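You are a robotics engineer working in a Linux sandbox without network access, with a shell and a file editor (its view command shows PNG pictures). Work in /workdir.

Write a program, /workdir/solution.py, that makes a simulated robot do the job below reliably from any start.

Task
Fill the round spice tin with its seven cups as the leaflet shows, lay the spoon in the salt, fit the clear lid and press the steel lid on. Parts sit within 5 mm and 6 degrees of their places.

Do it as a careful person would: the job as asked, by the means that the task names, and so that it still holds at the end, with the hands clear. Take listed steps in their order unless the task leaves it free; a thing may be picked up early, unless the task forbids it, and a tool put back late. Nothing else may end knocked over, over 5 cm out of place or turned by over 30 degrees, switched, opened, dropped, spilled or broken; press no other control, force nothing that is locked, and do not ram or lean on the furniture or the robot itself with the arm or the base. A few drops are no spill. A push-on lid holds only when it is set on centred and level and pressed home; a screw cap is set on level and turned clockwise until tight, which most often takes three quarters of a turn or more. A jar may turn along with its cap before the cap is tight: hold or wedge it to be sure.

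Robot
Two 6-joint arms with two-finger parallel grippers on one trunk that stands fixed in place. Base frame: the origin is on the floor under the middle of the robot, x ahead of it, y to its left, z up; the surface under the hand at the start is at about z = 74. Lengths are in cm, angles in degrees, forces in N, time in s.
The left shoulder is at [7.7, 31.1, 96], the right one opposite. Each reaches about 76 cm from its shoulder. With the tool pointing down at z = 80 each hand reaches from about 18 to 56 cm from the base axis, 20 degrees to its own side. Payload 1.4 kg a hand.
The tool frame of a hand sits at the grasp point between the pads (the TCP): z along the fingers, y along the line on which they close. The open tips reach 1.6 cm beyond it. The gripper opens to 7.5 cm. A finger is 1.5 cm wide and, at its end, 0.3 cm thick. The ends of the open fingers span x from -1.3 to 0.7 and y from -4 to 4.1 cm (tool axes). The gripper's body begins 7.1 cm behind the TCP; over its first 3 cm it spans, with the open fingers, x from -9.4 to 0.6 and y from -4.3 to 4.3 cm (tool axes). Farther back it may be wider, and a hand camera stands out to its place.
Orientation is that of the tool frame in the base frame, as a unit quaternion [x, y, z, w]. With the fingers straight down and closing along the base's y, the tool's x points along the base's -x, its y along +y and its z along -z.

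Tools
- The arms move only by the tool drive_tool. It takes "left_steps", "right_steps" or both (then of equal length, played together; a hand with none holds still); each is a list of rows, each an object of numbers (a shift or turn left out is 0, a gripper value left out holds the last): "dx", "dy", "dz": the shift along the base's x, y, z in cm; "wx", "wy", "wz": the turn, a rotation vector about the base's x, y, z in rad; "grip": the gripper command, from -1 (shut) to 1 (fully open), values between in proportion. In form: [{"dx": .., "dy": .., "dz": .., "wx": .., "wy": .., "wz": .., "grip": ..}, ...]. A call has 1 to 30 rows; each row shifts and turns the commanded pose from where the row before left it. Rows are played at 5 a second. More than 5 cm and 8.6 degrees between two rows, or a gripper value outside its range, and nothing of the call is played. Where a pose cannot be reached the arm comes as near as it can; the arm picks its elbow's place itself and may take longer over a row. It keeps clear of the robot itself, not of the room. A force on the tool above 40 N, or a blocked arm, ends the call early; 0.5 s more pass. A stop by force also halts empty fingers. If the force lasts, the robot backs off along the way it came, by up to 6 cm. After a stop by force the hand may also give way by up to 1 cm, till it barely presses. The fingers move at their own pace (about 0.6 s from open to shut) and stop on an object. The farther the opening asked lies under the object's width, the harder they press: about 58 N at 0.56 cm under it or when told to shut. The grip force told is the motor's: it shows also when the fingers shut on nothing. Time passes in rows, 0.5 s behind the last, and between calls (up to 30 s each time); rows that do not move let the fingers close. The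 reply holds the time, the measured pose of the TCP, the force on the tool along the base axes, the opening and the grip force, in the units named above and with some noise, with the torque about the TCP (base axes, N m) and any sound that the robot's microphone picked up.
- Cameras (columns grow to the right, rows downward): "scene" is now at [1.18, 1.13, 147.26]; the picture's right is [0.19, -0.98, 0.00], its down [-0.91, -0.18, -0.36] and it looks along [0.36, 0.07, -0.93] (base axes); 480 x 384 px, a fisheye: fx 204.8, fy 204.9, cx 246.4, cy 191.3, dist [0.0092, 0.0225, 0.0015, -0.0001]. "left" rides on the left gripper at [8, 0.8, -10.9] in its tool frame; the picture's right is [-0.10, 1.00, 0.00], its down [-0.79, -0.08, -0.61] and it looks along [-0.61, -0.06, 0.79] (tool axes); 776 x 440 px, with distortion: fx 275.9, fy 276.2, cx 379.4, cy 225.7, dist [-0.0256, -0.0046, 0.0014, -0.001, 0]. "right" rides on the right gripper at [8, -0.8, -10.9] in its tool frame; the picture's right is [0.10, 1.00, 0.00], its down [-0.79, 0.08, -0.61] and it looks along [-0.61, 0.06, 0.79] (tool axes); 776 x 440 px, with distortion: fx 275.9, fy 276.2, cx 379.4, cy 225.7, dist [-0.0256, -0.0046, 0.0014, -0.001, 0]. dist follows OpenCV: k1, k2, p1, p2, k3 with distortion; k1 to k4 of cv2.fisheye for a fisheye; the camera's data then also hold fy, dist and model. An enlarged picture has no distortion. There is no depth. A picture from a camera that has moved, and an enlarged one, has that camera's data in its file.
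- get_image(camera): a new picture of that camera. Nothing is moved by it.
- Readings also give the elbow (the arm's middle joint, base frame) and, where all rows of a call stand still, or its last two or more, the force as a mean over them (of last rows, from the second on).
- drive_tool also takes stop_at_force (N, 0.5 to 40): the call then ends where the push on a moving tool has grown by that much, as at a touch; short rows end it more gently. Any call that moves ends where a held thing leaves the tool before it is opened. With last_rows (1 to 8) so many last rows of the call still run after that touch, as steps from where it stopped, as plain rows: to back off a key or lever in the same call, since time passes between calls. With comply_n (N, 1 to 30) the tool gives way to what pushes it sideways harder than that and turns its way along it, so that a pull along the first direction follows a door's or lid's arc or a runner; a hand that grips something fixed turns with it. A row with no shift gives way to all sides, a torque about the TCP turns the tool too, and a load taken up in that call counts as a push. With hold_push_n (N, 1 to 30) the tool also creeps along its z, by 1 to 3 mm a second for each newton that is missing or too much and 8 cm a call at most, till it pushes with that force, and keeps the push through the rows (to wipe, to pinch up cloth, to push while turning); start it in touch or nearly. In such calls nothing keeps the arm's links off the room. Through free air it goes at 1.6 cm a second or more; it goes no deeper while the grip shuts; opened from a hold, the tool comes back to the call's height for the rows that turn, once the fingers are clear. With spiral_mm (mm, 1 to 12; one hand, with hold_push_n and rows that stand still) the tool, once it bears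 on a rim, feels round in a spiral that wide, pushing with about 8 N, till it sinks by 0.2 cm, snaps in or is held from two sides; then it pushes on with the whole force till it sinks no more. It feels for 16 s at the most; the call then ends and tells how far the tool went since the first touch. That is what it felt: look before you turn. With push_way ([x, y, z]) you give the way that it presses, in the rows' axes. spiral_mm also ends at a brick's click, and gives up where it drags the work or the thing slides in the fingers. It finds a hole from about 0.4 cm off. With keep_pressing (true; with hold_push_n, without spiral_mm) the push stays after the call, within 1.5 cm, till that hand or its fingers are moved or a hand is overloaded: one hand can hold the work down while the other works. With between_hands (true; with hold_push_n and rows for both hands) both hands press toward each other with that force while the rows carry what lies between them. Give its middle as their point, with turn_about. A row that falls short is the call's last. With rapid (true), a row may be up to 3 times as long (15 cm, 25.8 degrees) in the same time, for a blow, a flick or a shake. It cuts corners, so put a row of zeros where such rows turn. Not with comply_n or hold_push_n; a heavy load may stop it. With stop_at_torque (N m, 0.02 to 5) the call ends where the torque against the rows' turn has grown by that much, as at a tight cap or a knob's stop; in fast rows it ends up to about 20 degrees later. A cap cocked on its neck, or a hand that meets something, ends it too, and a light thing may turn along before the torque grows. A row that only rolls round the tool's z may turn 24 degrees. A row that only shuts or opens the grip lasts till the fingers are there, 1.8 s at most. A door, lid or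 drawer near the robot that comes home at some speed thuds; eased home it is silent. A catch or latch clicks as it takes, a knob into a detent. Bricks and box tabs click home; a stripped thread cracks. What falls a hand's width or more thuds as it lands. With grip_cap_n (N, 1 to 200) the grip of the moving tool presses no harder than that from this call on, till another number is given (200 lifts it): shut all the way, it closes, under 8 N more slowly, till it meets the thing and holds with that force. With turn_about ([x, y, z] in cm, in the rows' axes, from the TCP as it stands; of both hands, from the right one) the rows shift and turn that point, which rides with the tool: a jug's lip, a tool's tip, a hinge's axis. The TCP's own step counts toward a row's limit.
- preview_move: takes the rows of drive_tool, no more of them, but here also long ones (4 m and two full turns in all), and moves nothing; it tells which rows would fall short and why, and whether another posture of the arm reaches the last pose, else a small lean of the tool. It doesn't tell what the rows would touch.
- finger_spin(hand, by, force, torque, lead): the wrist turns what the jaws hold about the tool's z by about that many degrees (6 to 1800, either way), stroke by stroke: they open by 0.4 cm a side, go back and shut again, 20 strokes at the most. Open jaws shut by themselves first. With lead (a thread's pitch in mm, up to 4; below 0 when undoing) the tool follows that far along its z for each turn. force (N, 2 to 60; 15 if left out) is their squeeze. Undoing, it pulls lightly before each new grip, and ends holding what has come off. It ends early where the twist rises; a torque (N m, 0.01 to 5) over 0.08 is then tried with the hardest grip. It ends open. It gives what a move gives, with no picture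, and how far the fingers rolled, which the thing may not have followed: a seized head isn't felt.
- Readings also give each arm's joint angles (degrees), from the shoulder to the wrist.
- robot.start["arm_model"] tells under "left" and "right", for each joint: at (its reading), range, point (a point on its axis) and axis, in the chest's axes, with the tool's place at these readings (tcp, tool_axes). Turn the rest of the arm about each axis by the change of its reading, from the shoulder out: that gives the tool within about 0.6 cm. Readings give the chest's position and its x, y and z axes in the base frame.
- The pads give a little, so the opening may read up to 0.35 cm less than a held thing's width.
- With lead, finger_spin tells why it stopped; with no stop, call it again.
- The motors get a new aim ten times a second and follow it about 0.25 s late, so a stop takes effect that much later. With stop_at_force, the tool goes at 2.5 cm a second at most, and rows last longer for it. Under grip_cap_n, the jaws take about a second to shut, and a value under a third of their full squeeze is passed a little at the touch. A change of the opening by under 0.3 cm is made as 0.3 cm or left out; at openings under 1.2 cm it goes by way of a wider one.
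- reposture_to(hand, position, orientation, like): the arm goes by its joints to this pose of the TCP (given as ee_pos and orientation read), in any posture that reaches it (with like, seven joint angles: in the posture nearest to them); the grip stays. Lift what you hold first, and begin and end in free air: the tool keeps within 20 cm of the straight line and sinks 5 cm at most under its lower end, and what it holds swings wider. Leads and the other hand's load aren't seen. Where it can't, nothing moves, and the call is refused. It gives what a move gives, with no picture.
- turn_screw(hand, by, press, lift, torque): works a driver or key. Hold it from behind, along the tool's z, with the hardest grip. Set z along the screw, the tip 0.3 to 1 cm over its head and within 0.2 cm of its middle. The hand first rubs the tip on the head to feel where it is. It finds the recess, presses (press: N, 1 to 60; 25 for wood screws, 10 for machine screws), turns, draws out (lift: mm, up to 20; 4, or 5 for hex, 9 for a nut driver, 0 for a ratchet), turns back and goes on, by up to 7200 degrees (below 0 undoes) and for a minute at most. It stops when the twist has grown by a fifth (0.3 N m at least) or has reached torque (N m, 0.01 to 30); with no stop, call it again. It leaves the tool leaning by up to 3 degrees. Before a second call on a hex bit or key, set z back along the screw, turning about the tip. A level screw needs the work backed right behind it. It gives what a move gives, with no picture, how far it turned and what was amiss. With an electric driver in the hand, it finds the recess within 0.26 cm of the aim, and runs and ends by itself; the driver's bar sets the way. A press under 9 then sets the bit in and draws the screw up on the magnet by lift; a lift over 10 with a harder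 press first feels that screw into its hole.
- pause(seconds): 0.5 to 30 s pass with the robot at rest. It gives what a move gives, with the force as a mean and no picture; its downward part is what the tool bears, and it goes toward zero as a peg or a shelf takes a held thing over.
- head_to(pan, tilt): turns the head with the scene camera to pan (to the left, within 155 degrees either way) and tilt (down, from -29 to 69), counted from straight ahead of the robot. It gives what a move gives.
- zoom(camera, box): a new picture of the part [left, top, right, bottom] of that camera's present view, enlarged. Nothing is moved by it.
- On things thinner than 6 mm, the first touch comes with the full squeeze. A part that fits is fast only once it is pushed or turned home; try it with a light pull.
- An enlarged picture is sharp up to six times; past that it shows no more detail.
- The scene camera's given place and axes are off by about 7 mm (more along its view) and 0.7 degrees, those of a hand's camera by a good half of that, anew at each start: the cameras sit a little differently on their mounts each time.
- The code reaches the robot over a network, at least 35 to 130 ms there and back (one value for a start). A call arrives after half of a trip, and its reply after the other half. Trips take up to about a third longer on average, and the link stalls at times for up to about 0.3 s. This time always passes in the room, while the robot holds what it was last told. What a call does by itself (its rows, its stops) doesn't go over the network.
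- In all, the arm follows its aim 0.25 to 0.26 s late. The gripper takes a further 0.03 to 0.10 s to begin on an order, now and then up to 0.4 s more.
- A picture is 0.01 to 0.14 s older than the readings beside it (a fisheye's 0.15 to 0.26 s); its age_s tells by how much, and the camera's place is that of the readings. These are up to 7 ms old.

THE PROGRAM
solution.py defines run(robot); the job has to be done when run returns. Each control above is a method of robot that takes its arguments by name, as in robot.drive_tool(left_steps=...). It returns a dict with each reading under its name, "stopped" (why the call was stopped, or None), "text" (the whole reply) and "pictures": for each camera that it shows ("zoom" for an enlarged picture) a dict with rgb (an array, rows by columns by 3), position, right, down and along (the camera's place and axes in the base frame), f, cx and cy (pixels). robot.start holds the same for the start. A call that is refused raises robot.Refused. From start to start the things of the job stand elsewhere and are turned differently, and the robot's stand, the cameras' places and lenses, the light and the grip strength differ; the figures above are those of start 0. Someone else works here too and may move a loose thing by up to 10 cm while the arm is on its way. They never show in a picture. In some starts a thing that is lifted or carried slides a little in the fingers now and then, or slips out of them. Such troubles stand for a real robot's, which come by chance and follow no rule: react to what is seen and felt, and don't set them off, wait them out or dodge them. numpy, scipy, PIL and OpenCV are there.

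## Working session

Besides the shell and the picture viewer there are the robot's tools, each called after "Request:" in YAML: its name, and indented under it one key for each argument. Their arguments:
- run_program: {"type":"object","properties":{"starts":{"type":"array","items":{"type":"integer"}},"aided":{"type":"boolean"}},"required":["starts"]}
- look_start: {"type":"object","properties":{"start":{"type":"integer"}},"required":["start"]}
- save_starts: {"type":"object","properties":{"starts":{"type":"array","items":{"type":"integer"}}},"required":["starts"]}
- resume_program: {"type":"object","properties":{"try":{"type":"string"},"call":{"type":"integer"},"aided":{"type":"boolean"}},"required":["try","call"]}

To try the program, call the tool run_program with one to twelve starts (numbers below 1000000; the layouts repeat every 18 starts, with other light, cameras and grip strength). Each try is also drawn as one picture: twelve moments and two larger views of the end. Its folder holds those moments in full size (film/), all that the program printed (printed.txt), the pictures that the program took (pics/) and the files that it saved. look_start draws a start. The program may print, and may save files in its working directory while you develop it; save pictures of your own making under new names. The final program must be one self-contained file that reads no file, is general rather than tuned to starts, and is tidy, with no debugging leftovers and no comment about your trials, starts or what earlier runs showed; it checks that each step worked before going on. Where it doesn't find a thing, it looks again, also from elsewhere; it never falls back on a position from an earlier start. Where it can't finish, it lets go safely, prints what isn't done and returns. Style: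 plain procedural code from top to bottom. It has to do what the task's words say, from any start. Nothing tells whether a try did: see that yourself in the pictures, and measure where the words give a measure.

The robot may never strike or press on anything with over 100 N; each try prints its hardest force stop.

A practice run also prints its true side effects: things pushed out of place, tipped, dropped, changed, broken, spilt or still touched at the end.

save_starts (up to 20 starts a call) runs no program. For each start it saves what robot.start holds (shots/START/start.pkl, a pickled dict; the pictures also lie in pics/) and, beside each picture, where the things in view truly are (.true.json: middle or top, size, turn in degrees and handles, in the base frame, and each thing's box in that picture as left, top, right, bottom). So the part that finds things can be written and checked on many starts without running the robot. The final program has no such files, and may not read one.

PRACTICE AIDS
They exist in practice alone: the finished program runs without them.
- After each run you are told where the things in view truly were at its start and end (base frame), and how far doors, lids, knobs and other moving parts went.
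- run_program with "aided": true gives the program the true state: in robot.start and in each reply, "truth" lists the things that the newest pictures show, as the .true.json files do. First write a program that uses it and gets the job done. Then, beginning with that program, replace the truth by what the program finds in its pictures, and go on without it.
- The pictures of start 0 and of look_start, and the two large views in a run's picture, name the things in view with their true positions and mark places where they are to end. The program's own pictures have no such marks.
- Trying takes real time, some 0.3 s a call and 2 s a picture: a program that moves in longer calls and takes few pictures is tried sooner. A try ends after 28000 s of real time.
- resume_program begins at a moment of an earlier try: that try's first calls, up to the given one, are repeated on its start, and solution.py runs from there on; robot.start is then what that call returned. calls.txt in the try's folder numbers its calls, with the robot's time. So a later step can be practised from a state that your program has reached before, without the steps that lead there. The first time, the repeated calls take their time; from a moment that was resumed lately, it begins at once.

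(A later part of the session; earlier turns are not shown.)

Request:
run_program:
  starts: [90069,90052,90082,90083,90084,90085]

```text
start 90069: the program ran to its end; ended at 1662 s after 1239 calls; force stops 0; side effects: none; picture: runs/061_start90069/film.png
truly, at the start (base frame, cm): round spice tin middle [50.5, -8.3, 77.4], turned -94.0 degrees; salt cup middle [46.1, 10.5, 76.8], turned 111.0 degrees; turmeric cup middle [44.2, 24.3, 76.8], turned -60.0 degrees; chilli cup middle [59.0, 30.5, 76.8], turned -90.0 degrees; fennel cup middle [59.0, 12.5, 76.8], turned -90.0 degrees; mustard cup middle [38.3, 33.8, 76.8], turned 51.0 degrees; coriander cup middle [50.6, 34.2, 76.8], turned 77.0 degrees; cumin cup middle [67.2, 21.3, 76.0], turned 179.0 degrees; little spice spoon middle [35.6, 11.6, 74.8], turned -64.0 degrees; clear inner lid middle [50.3, -55.6, 75.5], turned -148.0 degrees; spice tin lid middle [56.3, -30.8, 76.1], turned 88.0 degrees; grey drying mat middle [51.2, -39.2, 74.2], turned -92.0 degrees; square beech board middle [50.0, 21.5, 74.4], turned -90.0 degrees
truly, at the end (base frame, cm): round spice tin middle [50.5, -8.3, 77.4], turned -94.0 degrees; salt cup middle [50.5, -8.5, 76.3], turned 93.0 degrees; turmeric cup middle [56.2, -8.2, 76.3], turned -82.0 degrees; chilli cup middle [53.5, -3.3, 76.3], turned -117.0 degrees; mustard cup middle [44.9, -8.3, 76.3], turned 45.0 degrees; coriander cup middle [47.7, -13.1, 76.3], turned 99.0 degrees; little spice spoon middle [50.4, -8.5, 76.9], turned -91.0 degrees; clear inner lid middle [50.5, -8.2, 79.3], turned -64.0 degrees; spice tin lid middle [50.5, -8.3, 81.4], turned 113.0 degrees
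Done.

start 90052: the program ran to its end; ended at 1181 s after 945 calls; force stops 0; side effects: none; picture: runs/061_start90052/film.png
truly, at the start (base frame, cm): round spice tin middle [43.5, -2.0, 77.4], turned -90.0 degrees; salt cup middle [40.0, 17.5, 76.8], turned -90.0 degrees; turmeric cup middle [31.0, 26.5, 76.8], turned -90.0 degrees; chilli cup middle [58.2, 33.4, 76.0], turned -98.0 degrees; fennel cup middle [49.0, 17.5, 76.8], turned -90.0 degrees; mustard cup middle [52.0, 42.1, 76.5], turned 122.0 degrees; coriander cup middle [41.5, 25.6, 76.8], turned 87.0 degrees; cumin cup middle [56.7, 24.4, 76.0], turned -158.0 degrees; little spice spoon middle [34.1, 14.2, 75.2], turned 76.0 degrees; clear inner lid middle [34.2, -47.6, 75.5], turned 66.0 degrees; spice tin lid middle [44.5, -24.3, 76.1], turned 88.0 degrees; square beech board middle [40.0, 26.5, 74.4], turned -90.0 degrees; grey drying mat middle [39.4, -32.6, 74.2], turned -92.0 degrees
truly, at the end (base frame, cm): round spice tin middle [43.5, -2.0, 77.4], turned -90.0 degrees; salt cup middle [43.6, -2.1, 76.3], turned -100.0 degrees; turmeric cup middle [49.2, -2.0, 76.3], turned -165.0 degrees; chilli cup middle [46.4, 3.1, 76.3], turned -49.0 degrees; fennel cup middle [40.7, 2.9, 76.3], turned -135.0 degrees; mustard cup middle [37.9, -2.1, 76.3], turned 111.0 degrees; coriander cup middle [40.8, -7.0, 76.3], turned -28.0 degrees; cumin cup middle [46.5, -7.0, 76.3], turned 130.0 degrees; little spice spoon middle [43.7, -2.1, 76.9], turned -88.0 degrees; clear inner lid middle [43.5, -1.9, 79.3], turned -144.0 degrees; spice tin lid middle [43.5, -2.0, 81.4], turned 104.0 degrees; grey drying mat middle [39.4, -32.6, 74.2], turned -92.0 degrees; square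 beech board middle [40.0, 26.5, 74.4], turned -90.0 degrees
A move was cut short: stopped in row 10 (right hand): the held thing left the tool; the commanded pose is now the measured one
A move was cut short: stopped in row 2 (right hand): the held thing left the tool; the commanded pose is now the measured one
Done.

start 90082: the program ran to its end; ended at 1131 s after 845 calls; force stops 0; side effects: none; picture: runs/061_start90082/film.png
truly, at the start (base frame, cm): round spice tin middle [35.4, -14.4, 77.4], turned -83.0 degrees; salt cup middle [32.6, 1.7, 76.6], turned -6.0 degrees; turmeric cup middle [23.1, 15.4, 76.8], turned 154.0 degrees; chilli cup middle [44.0, 25.5, 76.8], turned -90.0 degrees; fennel cup middle [44.0, 7.5, 76.8], turned -90.0 degrees; mustard cup middle [25.4, 29.8, 76.8], turned -132.0 degrees; coriander cup middle [34.1, 23.0, 76.8], turned 94.0 degrees; cumin cup middle [44.0, 16.5, 76.8], turned -90.0 degrees; little spice spoon middle [20.1, 3.9, 75.0], turned 152.0 degrees; clear inner lid middle [28.7, -58.4, 75.5], turned 85.0 degrees; spice tin lid middle [41.6, -40.2, 76.1], turned 82.0 degrees; square beech board middle [35.0, 16.5, 74.4], turned -90.0 degrees; grey drying mat middle [35.7, -47.9, 74.2], turned -98.0 degrees; spice tin leaflet middle [69.3, -15.4, 87.3], turned -96.0 degrees
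truly, at the end (base frame, cm): round spice tin middle [35.4, -14.4, 77.4], turned -83.0 degrees; salt cup middle [35.5, -14.4, 76.3], turned -113.0 degrees; turmeric cup middle [41.2, -14.4, 76.3], turned -1.0 degrees; chilli cup middle [38.6, -9.4, 76.3], turned -48.0 degrees; fennel cup middle [32.5, -9.4, 76.3], turned -16.0 degrees; mustard cup middle [29.7, -14.3, 76.3], turned -43.0 degrees; coriander cup middle [32.6, -19.4, 76.3], turned 162.0 degrees; cumin cup middle [38.5, -19.3, 76.3], turned -144.0 degrees; little spice spoon middle [35.6, -14.6, 76.9], turned -91.0 degrees; clear inner lid middle [35.6, -14.4, 79.3], turned 165.0 degrees; spice tin lid middle [35.4, -14.4, 81.4], turned 92.0 degrees; grey drying mat middle [35.7, -47.9, 74.2], turned -98.0 degrees
Done.

start 90083: the program ran to its end; ended at 936 s after 755 calls; force stops 0; side effects: none; picture: runs/061_start90083/film.png
truly, at the start (base frame, cm): round spice tin middle [42.2, -7.8, 77.4], turned -90.0 degrees; salt cup middle [45.1, 13.9, 76.8], turned 178.0 degrees; turmeric cup middle [30.4, 37.0, 76.5], turned 118.0 degrees; chilli cup middle [55.4, 28.9, 76.5], turned 22.0 degrees; fennel cup middle [59.2, 17.0, 76.0], turned -157.0 degrees; mustard cup middle [44.2, 38.4, 76.0], turned 91.0 degrees; coriander cup middle [31.3, 20.5, 76.8], turned -26.0 degrees; cumin cup middle [49.0, 21.5, 76.8], turned -90.0 degrees; little spice spoon middle [32.8, 11.5, 75.2], turned -128.0 degrees; clear inner lid middle [41.3, -52.6, 75.5], turned 168.0 degrees; spice tin lid middle [46.3, -30.6, 76.1], turned 93.0 degrees; square beech board middle [40.0, 21.5, 74.4], turned -90.0 degrees; grey drying mat middle [42.0, -39.3, 74.2], turned -87.0 degrees
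truly, at the end (base frame, cm): round spice tin middle [42.3, -7.8, 77.4], turned -90.0 degrees; salt cup middle [42.4, -7.9, 76.3], turned 152.0 degrees; turmeric cup middle [48.0, -7.9, 76.3], turned 22.0 degrees; chilli cup middle [45.4, -2.8, 76.3], turned 55.0 degrees; fennel cup middle [39.4, -3.0, 76.3], turned 159.0 degrees; mustard cup middle [36.7, -7.8, 76.3], turned 74.0 degrees; coriander cup middle [39.4, -12.9, 76.3], turned -108.0 degrees; cumin cup middle [45.2, -12.9, 76.3], turned -155.0 degrees; little spice spoon middle [42.4, -7.9, 76.9], turned -90.0 degrees; clear inner lid middle [42.3, -7.8, 79.3], turned -168.0 degrees; spice tin lid middle [42.3, -7.8, 81.4], turned 138.0 degrees; grey drying mat middle [42.0, -39.3, 74.2], turned -87.0 degrees
Done.

start 90084: the program ran to its end; ended at 768 s after 642 calls; force stops 0; side effects: none; picture: runs/061_start90084/film.png
truly, at the start (base frame, cm): round spice tin middle [37.9, -24.8, 77.4], turned -89.0 degrees; salt cup middle [35.0, -2.5, 76.8], turned -90.0 degrees; turmeric cup middle [27.9, 5.0, 76.8], turned 104.0 degrees; chilli cup middle [44.0, 15.5, 76.8], turned -90.0 degrees; fennel cup middle [44.0, -2.5, 76.8], turned -90.0 degrees; mustard cup middle [27.4, 16.0, 76.8], turned -94.0 degrees; coriander cup middle [35.9, 22.4, 76.4], turned -13.0 degrees; cumin cup middle [48.7, 7.0, 76.8], turned -34.0 degrees; little spice spoon middle [21.7, -8.1, 74.5], turned 162.0 degrees; clear inner lid middle [36.4, -68.9, 75.5], turned -113.0 degrees; spice tin lid middle [42.0, -46.5, 76.1], turned 90.0 degrees; grey drying mat middle [37.2, -55.0, 74.2], turned -90.0 degrees; spice tin leaflet middle [69.3, -25.3, 87.3], turned -83.0 degrees; square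 beech board middle [35.0, 6.5, 74.4], turned -90.0 degrees
truly, at the end (base frame, cm): round spice tin middle [37.9, -24.8, 77.4], turned -89.0 degrees; salt cup middle [38.1, -24.7, 76.3], turned -125.0 degrees; turmeric cup middle [43.7, -24.9, 76.3], turned 19.0 degrees; chilli cup middle [40.9, -19.8, 76.3], turned -94.0 degrees; fennel cup middle [35.2, -20.0, 76.3], turned 120.0 degrees; mustard cup middle [32.3, -24.8, 76.3], turned -54.0 degrees; coriander cup middle [35.2, -29.8, 76.3], turned -41.0 degrees; cumin cup middle [40.9, -29.9, 76.3], turned -148.0 degrees; little spice spoon middle [21.1, -9.1, 74.4], turned 158.0 degrees; clear inner lid middle [36.4, -68.9, 75.5], turned -113.0 degrees; spice tin lid middle [42.0, -46.5, 76.1], turned 90.0 degrees; square beech board middle [35.1, 6.5, 74.4], turned -90.0 degrees
Not done: the spoon in the salt, the clear lid fitted, the steel lid pressed on

start 90085: the program ran to its end; ended at 1540 s after 1152 calls; force stops 0; side effects: none; picture: runs/061_start90085/film.png
truly, at the start (base frame, cm): round spice tin middle [53.5, -12.0, 77.4], turned -90.0 degrees; salt cup middle [57.2, 10.1, 76.8], turned -67.0 degrees; turmeric cup middle [45.0, 15.7, 76.8], turned -110.0 degrees; chilli cup middle [58.7, 21.1, 76.8], turned 94.0 degrees; fennel cup middle [66.6, 14.2, 76.3], turned -4.0 degrees; mustard cup middle [38.7, 24.7, 76.8], turned 64.0 degrees; coriander cup middle [49.5, 32.6, 76.4], turned 10.0 degrees; cumin cup middle [69.8, 24.5, 76.0], turned -133.0 degrees; little spice spoon middle [41.0, 2.3, 74.8], turned 41.0 degrees; clear inner lid middle [41.5, -59.7, 75.5], turned -74.0 degrees; spice tin lid middle [54.0, -32.4, 76.1], turned -91.0 degrees
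truly, at the end (base frame, cm): round spice tin middle [53.5, -12.0, 77.4], turned -90.0 degrees; salt cup middle [53.5, -12.0, 76.3], turned -112.0 degrees; turmeric cup middle [59.3, -12.1, 76.3], turned -175.0 degrees; mustard cup middle [47.9, -12.0, 76.3], turned -7.0 degrees; coriander cup middle [50.6, -16.9, 76.3], turned -22.0 degrees; little spice spoon middle [53.6, -12.1, 76.9], turned -92.0 degrees; spice tin lid middle [53.5, -12.0, 81.4], turned -77.0 degrees
A move was cut short: stopped in row 2 (left hand): the held thing left the tool; the commanded pose is now the measured one
A move was cut short: stopped in row 3 (left hand): the held thing left the tool; the commanded pose is now the measured one
Done.
```

```bash
cd /workdir && ls runs | tail -8 && cat runs/061_start90084/log.txt | tail -80
```

```text
060_start90080
060_start90081
061_start90052
061_start90069
061_start90082
061_start90083
061_start90084
061_start90085
 620.3 v124 gap 5.85 5.81 0.10 [0.3, 0.6, 0.5]
 621.3 v124   creep [ 0.06  0.01 -0.08] [-0.3 -0.5 -1.3]
 622.2 v124   creep [-0.1  -0.04 -0.1 ] [ 1.3  0.2 -2.7]
 623.2 v124   creep [-0.08  0.02 -0.24] [ 3.1  0.6 -0.4]
 624.3 v124   creep [-0.2  -0.14 -0.25] [ 5.4 -0.3 -1.1]
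 625.5 v124   creep [ 0.    0.14 -0.02] [-3.9  0.  -0.2]
 626.6 v124   creep [-0.02 -0.05 -0.06] [ 0.2 -1.2 -0.3]
 635.9 v124 gap 7.50 7.50 0.00 [-0.1, 0.8, -1.1]
 635.9 v125 cups [0.14 0.14 0.16 0.29 0.11 0.1  0.09] [3 6 1 5 2 4 0] [0.58 0.82 0.93 0.96 1.   0.98 0.83] [-0.01 -0.    0.03]
 635.9 v125    standing 0.58 0.57 1 [ 0.16  0.13 -2.5 ]
 635.9 v125    standing 0.82 0.96 1 [-2.76  4.86 -2.5 ]
 635.9 v125    standing 0.93 0.93 0 [ 3.03  5.01 -2.5 ]
 635.9 v125    standing 0.96 0.95 1 [ 5.81 -0.09 -2.5 ]
 635.9 v125    standing 1.00 1.00 1 [ 2.93 -5.06 -2.5 ]
 635.9 v125    standing 0.98 0.92 1 [-2.8  -4.95 -2.5 ]
 635.9 v125    standing 0.83 1.00 1 [-5.63 -0.02 -2.5 ]
 635.9 v125 SURVEY [ 38.33 -23.97  80.8 ] 0.90 sal [0.16 0.13] 0.57 fen [ 0.11 -0.11] 0.96 chi [0.16 0.05] 0.93 tur [ 0.08 -0.09] 0.95 cum [ 0.07 -0.1 ] 1.00 cor [0.07 0.01] 0.92 mus [ 0.1  -0.02] 1.00
 635.9 v126 cups [0.14 0.15 0.14 0.27 0.12 0.13 0.09] [3 6 1 4 2 5 0] [0.58 0.8  0.92 0.96 1.   1.   0.82] [0.01 0.   0.02]
 635.9 v126    standing 0.58 0.57 1 [ 0.16  0.14 -2.5 ]
 635.9 v126    standing 0.80 0.96 1 [-2.75  4.86 -2.5 ]
 635.9 v126    standing 0.92 0.92 0 [ 3.03  5.02 -2.5 ]
 635.9 v126    standing 0.96 0.95 1 [ 5.82 -0.08 -2.5 ]
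 635.9 v126    standing 1.00 1.00 1 [ 2.93 -5.04 -2.5 ]
 635.9 v126    standing 1.00 0.92 1 [-2.78 -4.94 -2.5 ]
 635.9 v126    standing 0.82 1.00 1 [-5.63  0.01 -2.5 ]
 635.9 v126 flat? 0.27 [-0.37  0.1  -0.  ] -104.26
 635.9 v126 in salt? 0.36795357 [1.77 0.83 1.82] -108.99 23.23
 635.9 v126 SURVEY [ 38.33 -23.98  80.8 ] 0.90 sal [0.16 0.14] 0.57 fen [ 0.11 -0.1 ] 0.96 chi [0.17 0.06] 0.92 tur [ 0.09 -0.08] 0.95 cum [ 0.06 -0.07] 1.00 cor [0.08 0.02] 0.92 mus [0.1  0.01] 1.00
 635.9 v126 study left 40.00 35.00
 663.7 v127 fingers left [-0.1  -0.04  0.8 ] [0.54]
 663.7 v128    fix [ 0.98  0.37 -0.19] [0. 0. 0.] cover 0.88
 663.7 v128 spoon [22.11 -7.34 74.4 ] yaw 164.83 pitch/roll [0. 0.]
 663.7 v128 ==== little spice spoon right pitch -35 yaw -90 w 4.4 [ 0.3  -1.15  1.1 ] room 0.00 [23.22 -7.64 74.85] 165 -> [40.17 -2.01 75.7 ] -135 STOP
 701.1 v128 gap 7.50 7.43 0.10 [0.4, 0.0, -1.4]
 711.3 v129    fix [ 0.96 -0.13  0.05] [-0.45 -4.1   4.58] cover 0.90
 713.6 v129 gap 6.20 6.19 0.10 [-0.1, -0.7, 0.0]
 713.6 v129    reach 0.01 13.70
 717.7 v129 go 4 [0.73 1.11 0.21] 1.33
 718.9 v129   creep [-0.06 -0.11  0.14] [-1.9 -1.9  0.5]
 720.0 v129   creep [0.07 0.06 0.13] [-3.4 -6.6  1.6]
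 721.2 v129   creep [-0.01  0.03  0.03] [-1.3 -1.7  0.6]
 722.3 v129   creep [-0.06 -0.13  0.2 ] [-2.  -5.4  0.8]
 723.5 v129   creep [ 0.02 -0.03  0.23] [-1.7 -2.4  0. ]
 724.6 v129   creep [0.09 0.13 0.2 ] [-1.3 -0.8  1.8]
 724.6 v130    fix [0.17 0.26 0.34] [-1.23 -0.58  0.86] cover 0.86
 724.6 v130    reach 0.01 15.79
 724.6 v130 stage 3.50 0.14 est [23.23 -7.52 78.53]
 724.6 v130 go 0 [ 0.01 -0.13  0.  ] 0.13
 725.8 v130   creep [-0.05 -0.13  0.08] [0.7 0.2 0.4]
 726.9 v130   creep [-0.01  0.06  0.26] [-0.6  0.5  0.9]
 727.9 v130   creep [0.13 0.23 0.27] [ 1.3  3.1 -0.1]
 727.9 v131    fix [ 0.16 -0.03 -0.  ] [ 0.5   0.11 -0.56] cover 0.84
 727.9 v131    reach 0.01 15.49
 727.9 v131 stage 1.60 0.36 est [23.2  -8.   76.23]
 729.1 v131 go 1 [ 0.06 -0.03  0.16] 0.09
 729.1 v132    fix [ 0.06 -0.06 -0.06] [-0.09 -0.03 -0.19] cover 0.88
 729.1 v132    reach 0.01 15.51
 729.1 v132 stage 1.60 0.13 est [23.2  -7.77 76.31]
 733.0 v132 FELT 0.22 [-0.    0.05  1.  ] [-1.4, -1.5, 7.4]
 734.0 v132   creep [-0.01  0.    0.3 ] [-0.7 -1.2  4.1]
 734.9 v132   creep [0.04 0.02 0.56] [-1.1 -0.3 -0.7]
 735.9 v132   creep [0.04 0.14 0.6 ] [ 3.3  5.4 -4.2]
 737.8 v132 go 2 [-0.06  0.   -0.05] 0.06
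 738.8 v132   creep [ 0.07 -0.07 -0.45] [ 0.5 -0.5  2.9]
 743.9 v132 gap 0 0.00 3.50 [-0.6, -1.1, 2.6]
 745.9 v132 gap 6.20 6.16 0.10 [-2.0, 0.8, 4.0]
 746.8 v132   creep [-0.21  0.15  0.5 ] [ 0.3  1.3 -0.5]
 748.0 v132   creep [-0.02  0.08  0.03] [ 0.5 -2.5  0.7]
 749.0 v132   creep [-0.09 -0.06 -0.05] [-2.6 -5.5  1.8]
 750.2 v132   creep [-0.05 -0.03  0.03] [ 1.1  0.3 -1.6]
 751.3 v132   creep [ 0.03  0.04 -0.02] [ 1.   0.4 -0.8]
 752.5 v132   creep [-0.03 -0.01 -0.02] [ 3.   4.2 -2. ]
 753.6 v132   creep [-0.05 -0.03 -0.02] [ 0.5  1.  -1.5]
 754.8 v132   creep [ 0.04  0.03 -0.1 ] [ 0.4  0.8 -2.1]
 756.0 v132   creep [ 0.03  0.02 -0.06] [ 0.2  0.4 -0.7]
 759.3 v132 gap 7.50 7.49 0.10 [1.5, 1.0, -0.3]
 759.3 v133 SURVEY FAILED
 759.3 v134 SURVEY FAILED
 759.3 v135 SURVEY FAILED
 759.3 v135 END mem 413 cpu 113.12
```

```bash
cd /workdir && grep -h CARRY runs/061*/log.txt | head -70; wc -l src/*.py
```

```text
  66.1 v6   CARRY [87.44 87.56 87.69 87.81 87.94 88.07 88.19 88.32] end err [ 0.04  0.08 -0.24] off [ 0.07 -0.33 -0.02]
 144.7 v22  CARRY [87.34 87.56 87.77 87.99 88.21] end err [-0.15 -0.34  0.19] off [ 0.11 -0.59 -0.02]
 225.2 v40  CARRY [85.44 85.93 86.43 87.41 87.41 87.91 88.4 ] end err [ 0.12 -0.18  0.4 ] off [ 0.11 -0.59 -0.1 ]
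 310.8 v60  CARRY [85.74 86.18 86.81 87.67 87.68 87.96 88.4 ] end err [0.15 0.05 0.12] off [ 0.17 -0.59 -0.1 ]
 398.9 v78  CARRY [85.49 86.03 87.47 87.47 87.65 88.19] end err [0.18 0.07 0.24] off [ 0.16 -0.59 -0.16]
 553.4 v105 CARRY [85.79 86.23 87.67 87.74 87.74 88.02 88.46] end err [ 0.14  0.12 -0.06] off [ 0.11 -0.59 -0.16]
 644.9 v127 CARRY [86.06 86.54 87.02 87.51 87.98 88.46] end err [ 0.06 -0.17  0.54] off [ 0.11 -0.59 -0.16]
 773.7 v149 CARRY [88.89 88.93 88.92 88.92 88.91 88.9 ] end err [0.05 0.17 0.21] off [ 0.07 -0.54 -0.16]
 871.0 v155 CARRY [89.17 89.16 89.14 89.12 89.1  89.09 89.07 89.05] end err [ 0.02 -0.02 -0.11] off [ 0.08 -0.53 -0.17]
 949.1 v169 CARRY [87.8  88.13 88.46 89.55 89.46] end err [ -0.06 -35.35  -0.11] off [ 0.04 -0.68 -0.12]
1044.6 v182 CARRY [87.85 88.05 88.63 89.04 89.21 89.17 89.04] end err [ 0.22 -0.52 -0.35] off [-0.39 -0.59 -0.23]
1128.3 v198 CARRY [90.84 90.79 90.7  90.62 90.54 90.45] end err [ 0.13 -0.01 -0.09] off [-0.24 -0.98 -0.22]
  89.1 v9   CARRY [85.94 87.33 87.49 87.49 87.48 87.53 87.85 88.16] end err [ 0.15  0.12 -0.28] off [0.15 0.24 0.14]
 188.7 v26  CARRY [86.94 87.33 87.32 87.3  87.28] end err [-0.1   0.22  0.56] off [0.3  0.26 0.07]
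 255.7 v32  CARRY [87.38 87.56 87.74 87.92 88.11 88.29 88.47] end err [-0.03 -0.12 -0.3 ] off [ 0.29 -0.24 -0.17]
 350.5 v54  CARRY [85.03 85.4  85.76 87.   86.99 86.98] end err [0.04 0.22 0.15] off [0.3  0.29 0.14]
 418.8 v61  CARRY [87.86 87.96 88.05 88.15 88.25 88.35 88.44 88.54] end err [-0.11  0.05  0.03] off [ 0.44 -0.25 -0.24]
 543.4 v85  CARRY [84.83 85.38 85.93 86.8  87.03 87.58 88.14] end err [-0.02 -0.11  0.16] off [0.3  0.31 0.16]
 812.1 v122 CARRY [84.75 85.44 86.73 86.72 86.72 86.71] end err [ 0.19  0.12 -0.1 ] off [0.31 0.35 0.13]
 881.5 v127 CARRY [87.75 87.92 88.08 88.24 88.41] end err [ 0.08 -0.14  0.15] off [ 0.33 -0.18 -0.21]
 994.1 v146 CARRY [85.07 85.46 85.89 87.03 87.02 87.01] end err [-0.11  0.35  0.  ] off [0.32 0.38 0.14]
1062.7 v151 CARRY [87.67 87.78 87.9  88.01 88.13 88.24 88.36 88.47] end err [0.2  0.15 0.01] off [ 0.38 -0.16 -0.17]
1185.8 v176 CARRY [85.45 85.92 86.4  86.87 87.4  87.82] end err [-0.08 -0.09 -0.63] off [0.31 0.38 0.16]
1344.2 v202 CARRY [87.66 87.89 88.56 88.92 88.98 89.03 89.07] end err [ 0.33 -0.05  0.27] off [0.33 0.38 0.14]
1440.8 v209 CARRY [88.58 88.65 88.64 88.62 88.61] end err [-0.   -0.22  0.3 ] off [0.34 0.38 0.14]
1534.5 v223 CARRY [87.27 87.61 87.94 89.07 89.01 88.94] end err [ 0.01 -0.32 -0.15] off [ 0.33 -0.13 -0.17]
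1609.3 v235 CARRY [90.78 90.79 90.73 90.66 90.59 90.52] end err [ 0.24 -0.06  0.41] off [ 0.31 -0.11 -0.17]
  69.8 v6   CARRY [88.4  88.39 88.38 88.36 88.35 88.34] end err [-0.02  0.14  0.35] off [-0.09 -0.92 -0.03]
 146.1 v21  CARRY [85.63 87.31 87.33 87.31 87.4  87.85 88.29] end err [-0.1   0.06  0.59] off [ 0.01 -1.21  0.01]
 285.7 v46  CARRY [85.3  85.95 86.59 87.24 87.88] end err [ 0.22 -0.11  0.22] off [-0.09 -1.61 -0.07]
 378.9 v62  CARRY [85.35 85.93 87.26 87.29 87.7  88.29] end err [-0.03  0.04  0.65] off [ 0.01 -1.31  0.01]
 457.7 v78  CARRY [85.71 86.15 86.59 87.6  87.57 87.92 88.37] end err [-0.11  0.02 -0.22] off [-0.09 -1.76 -0.07]
 537.9 v93  CARRY [85.63 85.75 85.88 86.01 86.14 86.27 86.4  86.52 86.65] end err [-0.21  0.14 -0.14] off [-0.09 -1.75  0.2 ]
 601.9 v99  CARRY [86.91 87.44 87.5  87.8  88.09] end err [ 0.02 -0.05  0.34] off [ 0.12 -1.26  0.01]
 674.8 v114 CARRY [85.39 85.91 86.43 86.95 87.47 87.98] end err [ 0.15  0.11 -0.51] off [ 0.   -1.48  0.32]
 816.9 v134 CARRY [87.24 87.21 87.17 87.14 87.32 87.37 87.28 87.1  86.98] end err [-0.07 -0.02  0.11] off [ 0.   -2.03  0.  ]
 928.7 v140 CARRY [87.41 88.98 88.97 88.96 88.95 88.95] end err [-0.02 -0.04  0.18] off [ 0.16 -1.21  0.01]
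1006.2 v153 CARRY [87.33 87.65 88.77 89.17 89.12 89.07] end err [-0.15 -0.02  0.1 ] off [ 0.16 -1.24  0.01]
1077.8 v165 CARRY [90.8  90.77 90.73 90.69 90.65 90.61] end err [0.08 0.06 0.27] off [ 0.23 -1.21  0.01]
  62.7 v6   CARRY [87.42 87.57 87.64 87.75 87.87 87.98 88.09 88.2  88.32] end err [-0.26 -0.28 -0.11] off [-0.37  0.21 -0.02]
 143.3 v22  CARRY [85.25 85.81 87.24 87.23 87.48 88.04] end err [-0.17 -0.01  0.27] off [-0.64  0.32 -0.02]
 218.8 v38  CARRY [85.83 86.27 86.71 87.32 87.59 88.03] end err [-0.   -0.04  0.34] off [-0.68  0.31 -0.03]
 296.9 v53  CARRY [86.21 86.58 86.95 87.32 87.73 88.05] end err [ 0.09  0.17 -0.09] off [-0.68  0.25 -0.03]
 384.4 v69  CARRY [85.54 86.05 87.52 87.53 87.57 88.07] end err [0.08 0.07 0.2 ] off [-0.68  0.26 -0.03]
 462.5 v81  CARRY [85.68 86.41 87.64 87.65 87.64] end err [-0.01  0.07  0.  ] off [-0.71  0.33 -0.03]
 532.2 v88  CARRY [87.55 87.68 87.8  87.93 88.05 88.18 88.3 ] end err [-0.17  0.2  -0.08] off [-0.63  0.5  -0.  ]
 608.3 v103 CARRY [85.59 86.11 86.63 87.57 87.67 88.19] end err [ 0.07  0.2  -0.14] off [-0.74  0.27 -0.02]
 729.4 v123 CARRY [88.61 88.94 88.94 88.94 88.93 88.92 88.92 88.91 88.9 ] end err [ 0.13  0.24 -0.14] off [-0.69  0.39 -0.02]
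 809.6 v139 CARRY [87.34 87.62 88.13 89.02 88.95 88.85] end err [ 0.13 -0.43 -0.22] off [-1.    0.33  0.04]
 884.7 v153 CARRY [90.44 90.42 90.33 90.24 90.14 90.04] end err [0.04 0.03 0.13] off [-0.97  0.15  0.2 ]
  66.6 v7   CARRY [87.1  87.54 87.53 87.75 87.96 88.18 88.4 ] end err [-0.07  0.03  0.18] off [ 0.45  0.14 -0.1 ]
 139.9 v22  CARRY [86.96 87.55 87.53 87.82 88.11] end err [0.18 0.09 0.62] off [ 0.59  0.43 -0.03]
 220.0 v39  CARRY [85.36 85.91 87.24 87.29 87.59 88.15] end err [0.14 0.08 0.89] off [ 0.59  0.58 -0.03]
 298.5 v56  CARRY [85.68 86.2  87.64 87.61 87.74 88.26] end err [-0.05  0.24  0.35] off [ 0.59  0.58 -0.13]
 374.2 v70  CARRY [85.54 86.02 86.99 87.47 87.48 87.96 88.45] end err [0.11 0.09 0.58] off [ 0.61  0.53 -0.15]
 458.8 v89  CARRY [86.41 86.63 86.85 87.07 87.29 87.51 87.73] end err [-0.06  0.06 -0.06] off [ 0.29  0.62 -0.08]
 520.5 v94  CARRY [86.73 87.42 87.39 87.57 87.85 88.13 88.41] end err [0.07 0.03 0.23] off [ 0.75  0.53 -0.11]
 602.7 v114 CARRY [85.63 86.22 86.8  87.52 87.97] end err [ 0.13 -0.01  0.49] off [ 0.75  0.51 -0.11]
  65.9 v6   CARRY [88.15 88.3  88.35 88.42 88.51 88.6  88.69 88.79] end err [-0.19  0.01  0.08] off [ 0.27  0.51 -0.49]
 217.4 v28  CARRY [86.94 88.46 88.89 88.86 88.83 88.8  88.77] end err [ 0.21 -0.04  0.55] off [ 0.31  0.71 -1.1 ]
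 281.4 v34  CARRY [87.01 87.27 87.53 87.79 88.06 88.32] end err [ 0.06 -0.04 -0.02] off [ 0.22  0.   -0.02]
 417.2 v55  CARRY [86.61 86.87 87.13 87.4  87.66 88.15 88.44 88.45] end err [-0.23  0.01  0.26] off [ 0.14  0.69 -1.07]
 483.9 v63  CARRY [87.7  87.77 87.85 87.93 88.01 88.09 88.16 88.24 88.32] end err [0.09 0.18 0.17] off [ 0.35  0.   -0.02]
 578.6 v81  CARRY [85.44 86.41 87.41 87.4  87.74 88.32] end err [0.31 0.2  0.46] off [ 0.36  0.   -0.02]
 675.6 v100 CARRY [86.18 86.51 88.1  88.13 88.11 88.1 ] end err [0.11 0.15 0.6 ] off [ 0.1   0.58 -1.08]
 780.8 v111 CARRY [87.78 87.9  88.02 88.14 88.26] end err [0.21 0.06 0.13] off [ 0.4   0.   -0.04]
 867.6 v128 CARRY [86.93 87.21 87.5  88.59 88.47 88.36] end err [0.15 0.18 0.21] off [ 0.05  0.47 -1.07]
 933.8 v134 CARRY [87.67 87.78 87.89 88.01 88.12 88.23 88.34] end err [ 0.07 -0.19  0.42] off [ 0.41  0.05 -0.04]
1020.9 v154 CARRY [86.78 87.14 87.5  88.55 88.62 88.58] end err [-0.08  0.12 -0.21] off [ 0.04  0.45 -1.02]
1087.1 v160 CARRY [87.59 87.74 87.88 88.03 88.17 88.32] end err [ 0.09  0.05 -0.12] off [ 0.45  0.05 -0.02]
  179 src/10_base.py
  197 src/20_vision.py
   87 src/22_things.py
  170 src/24_motion.py
  246 src/25_survey.py
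  120 src/30_hand.py
  131 src/40_plan.py
  199 src/50_handle.py
   96 src/60_cups.py
  146 src/70_spoon.py
  135 src/80_lids.py
   55 src/90_run.py
 1761 total
```

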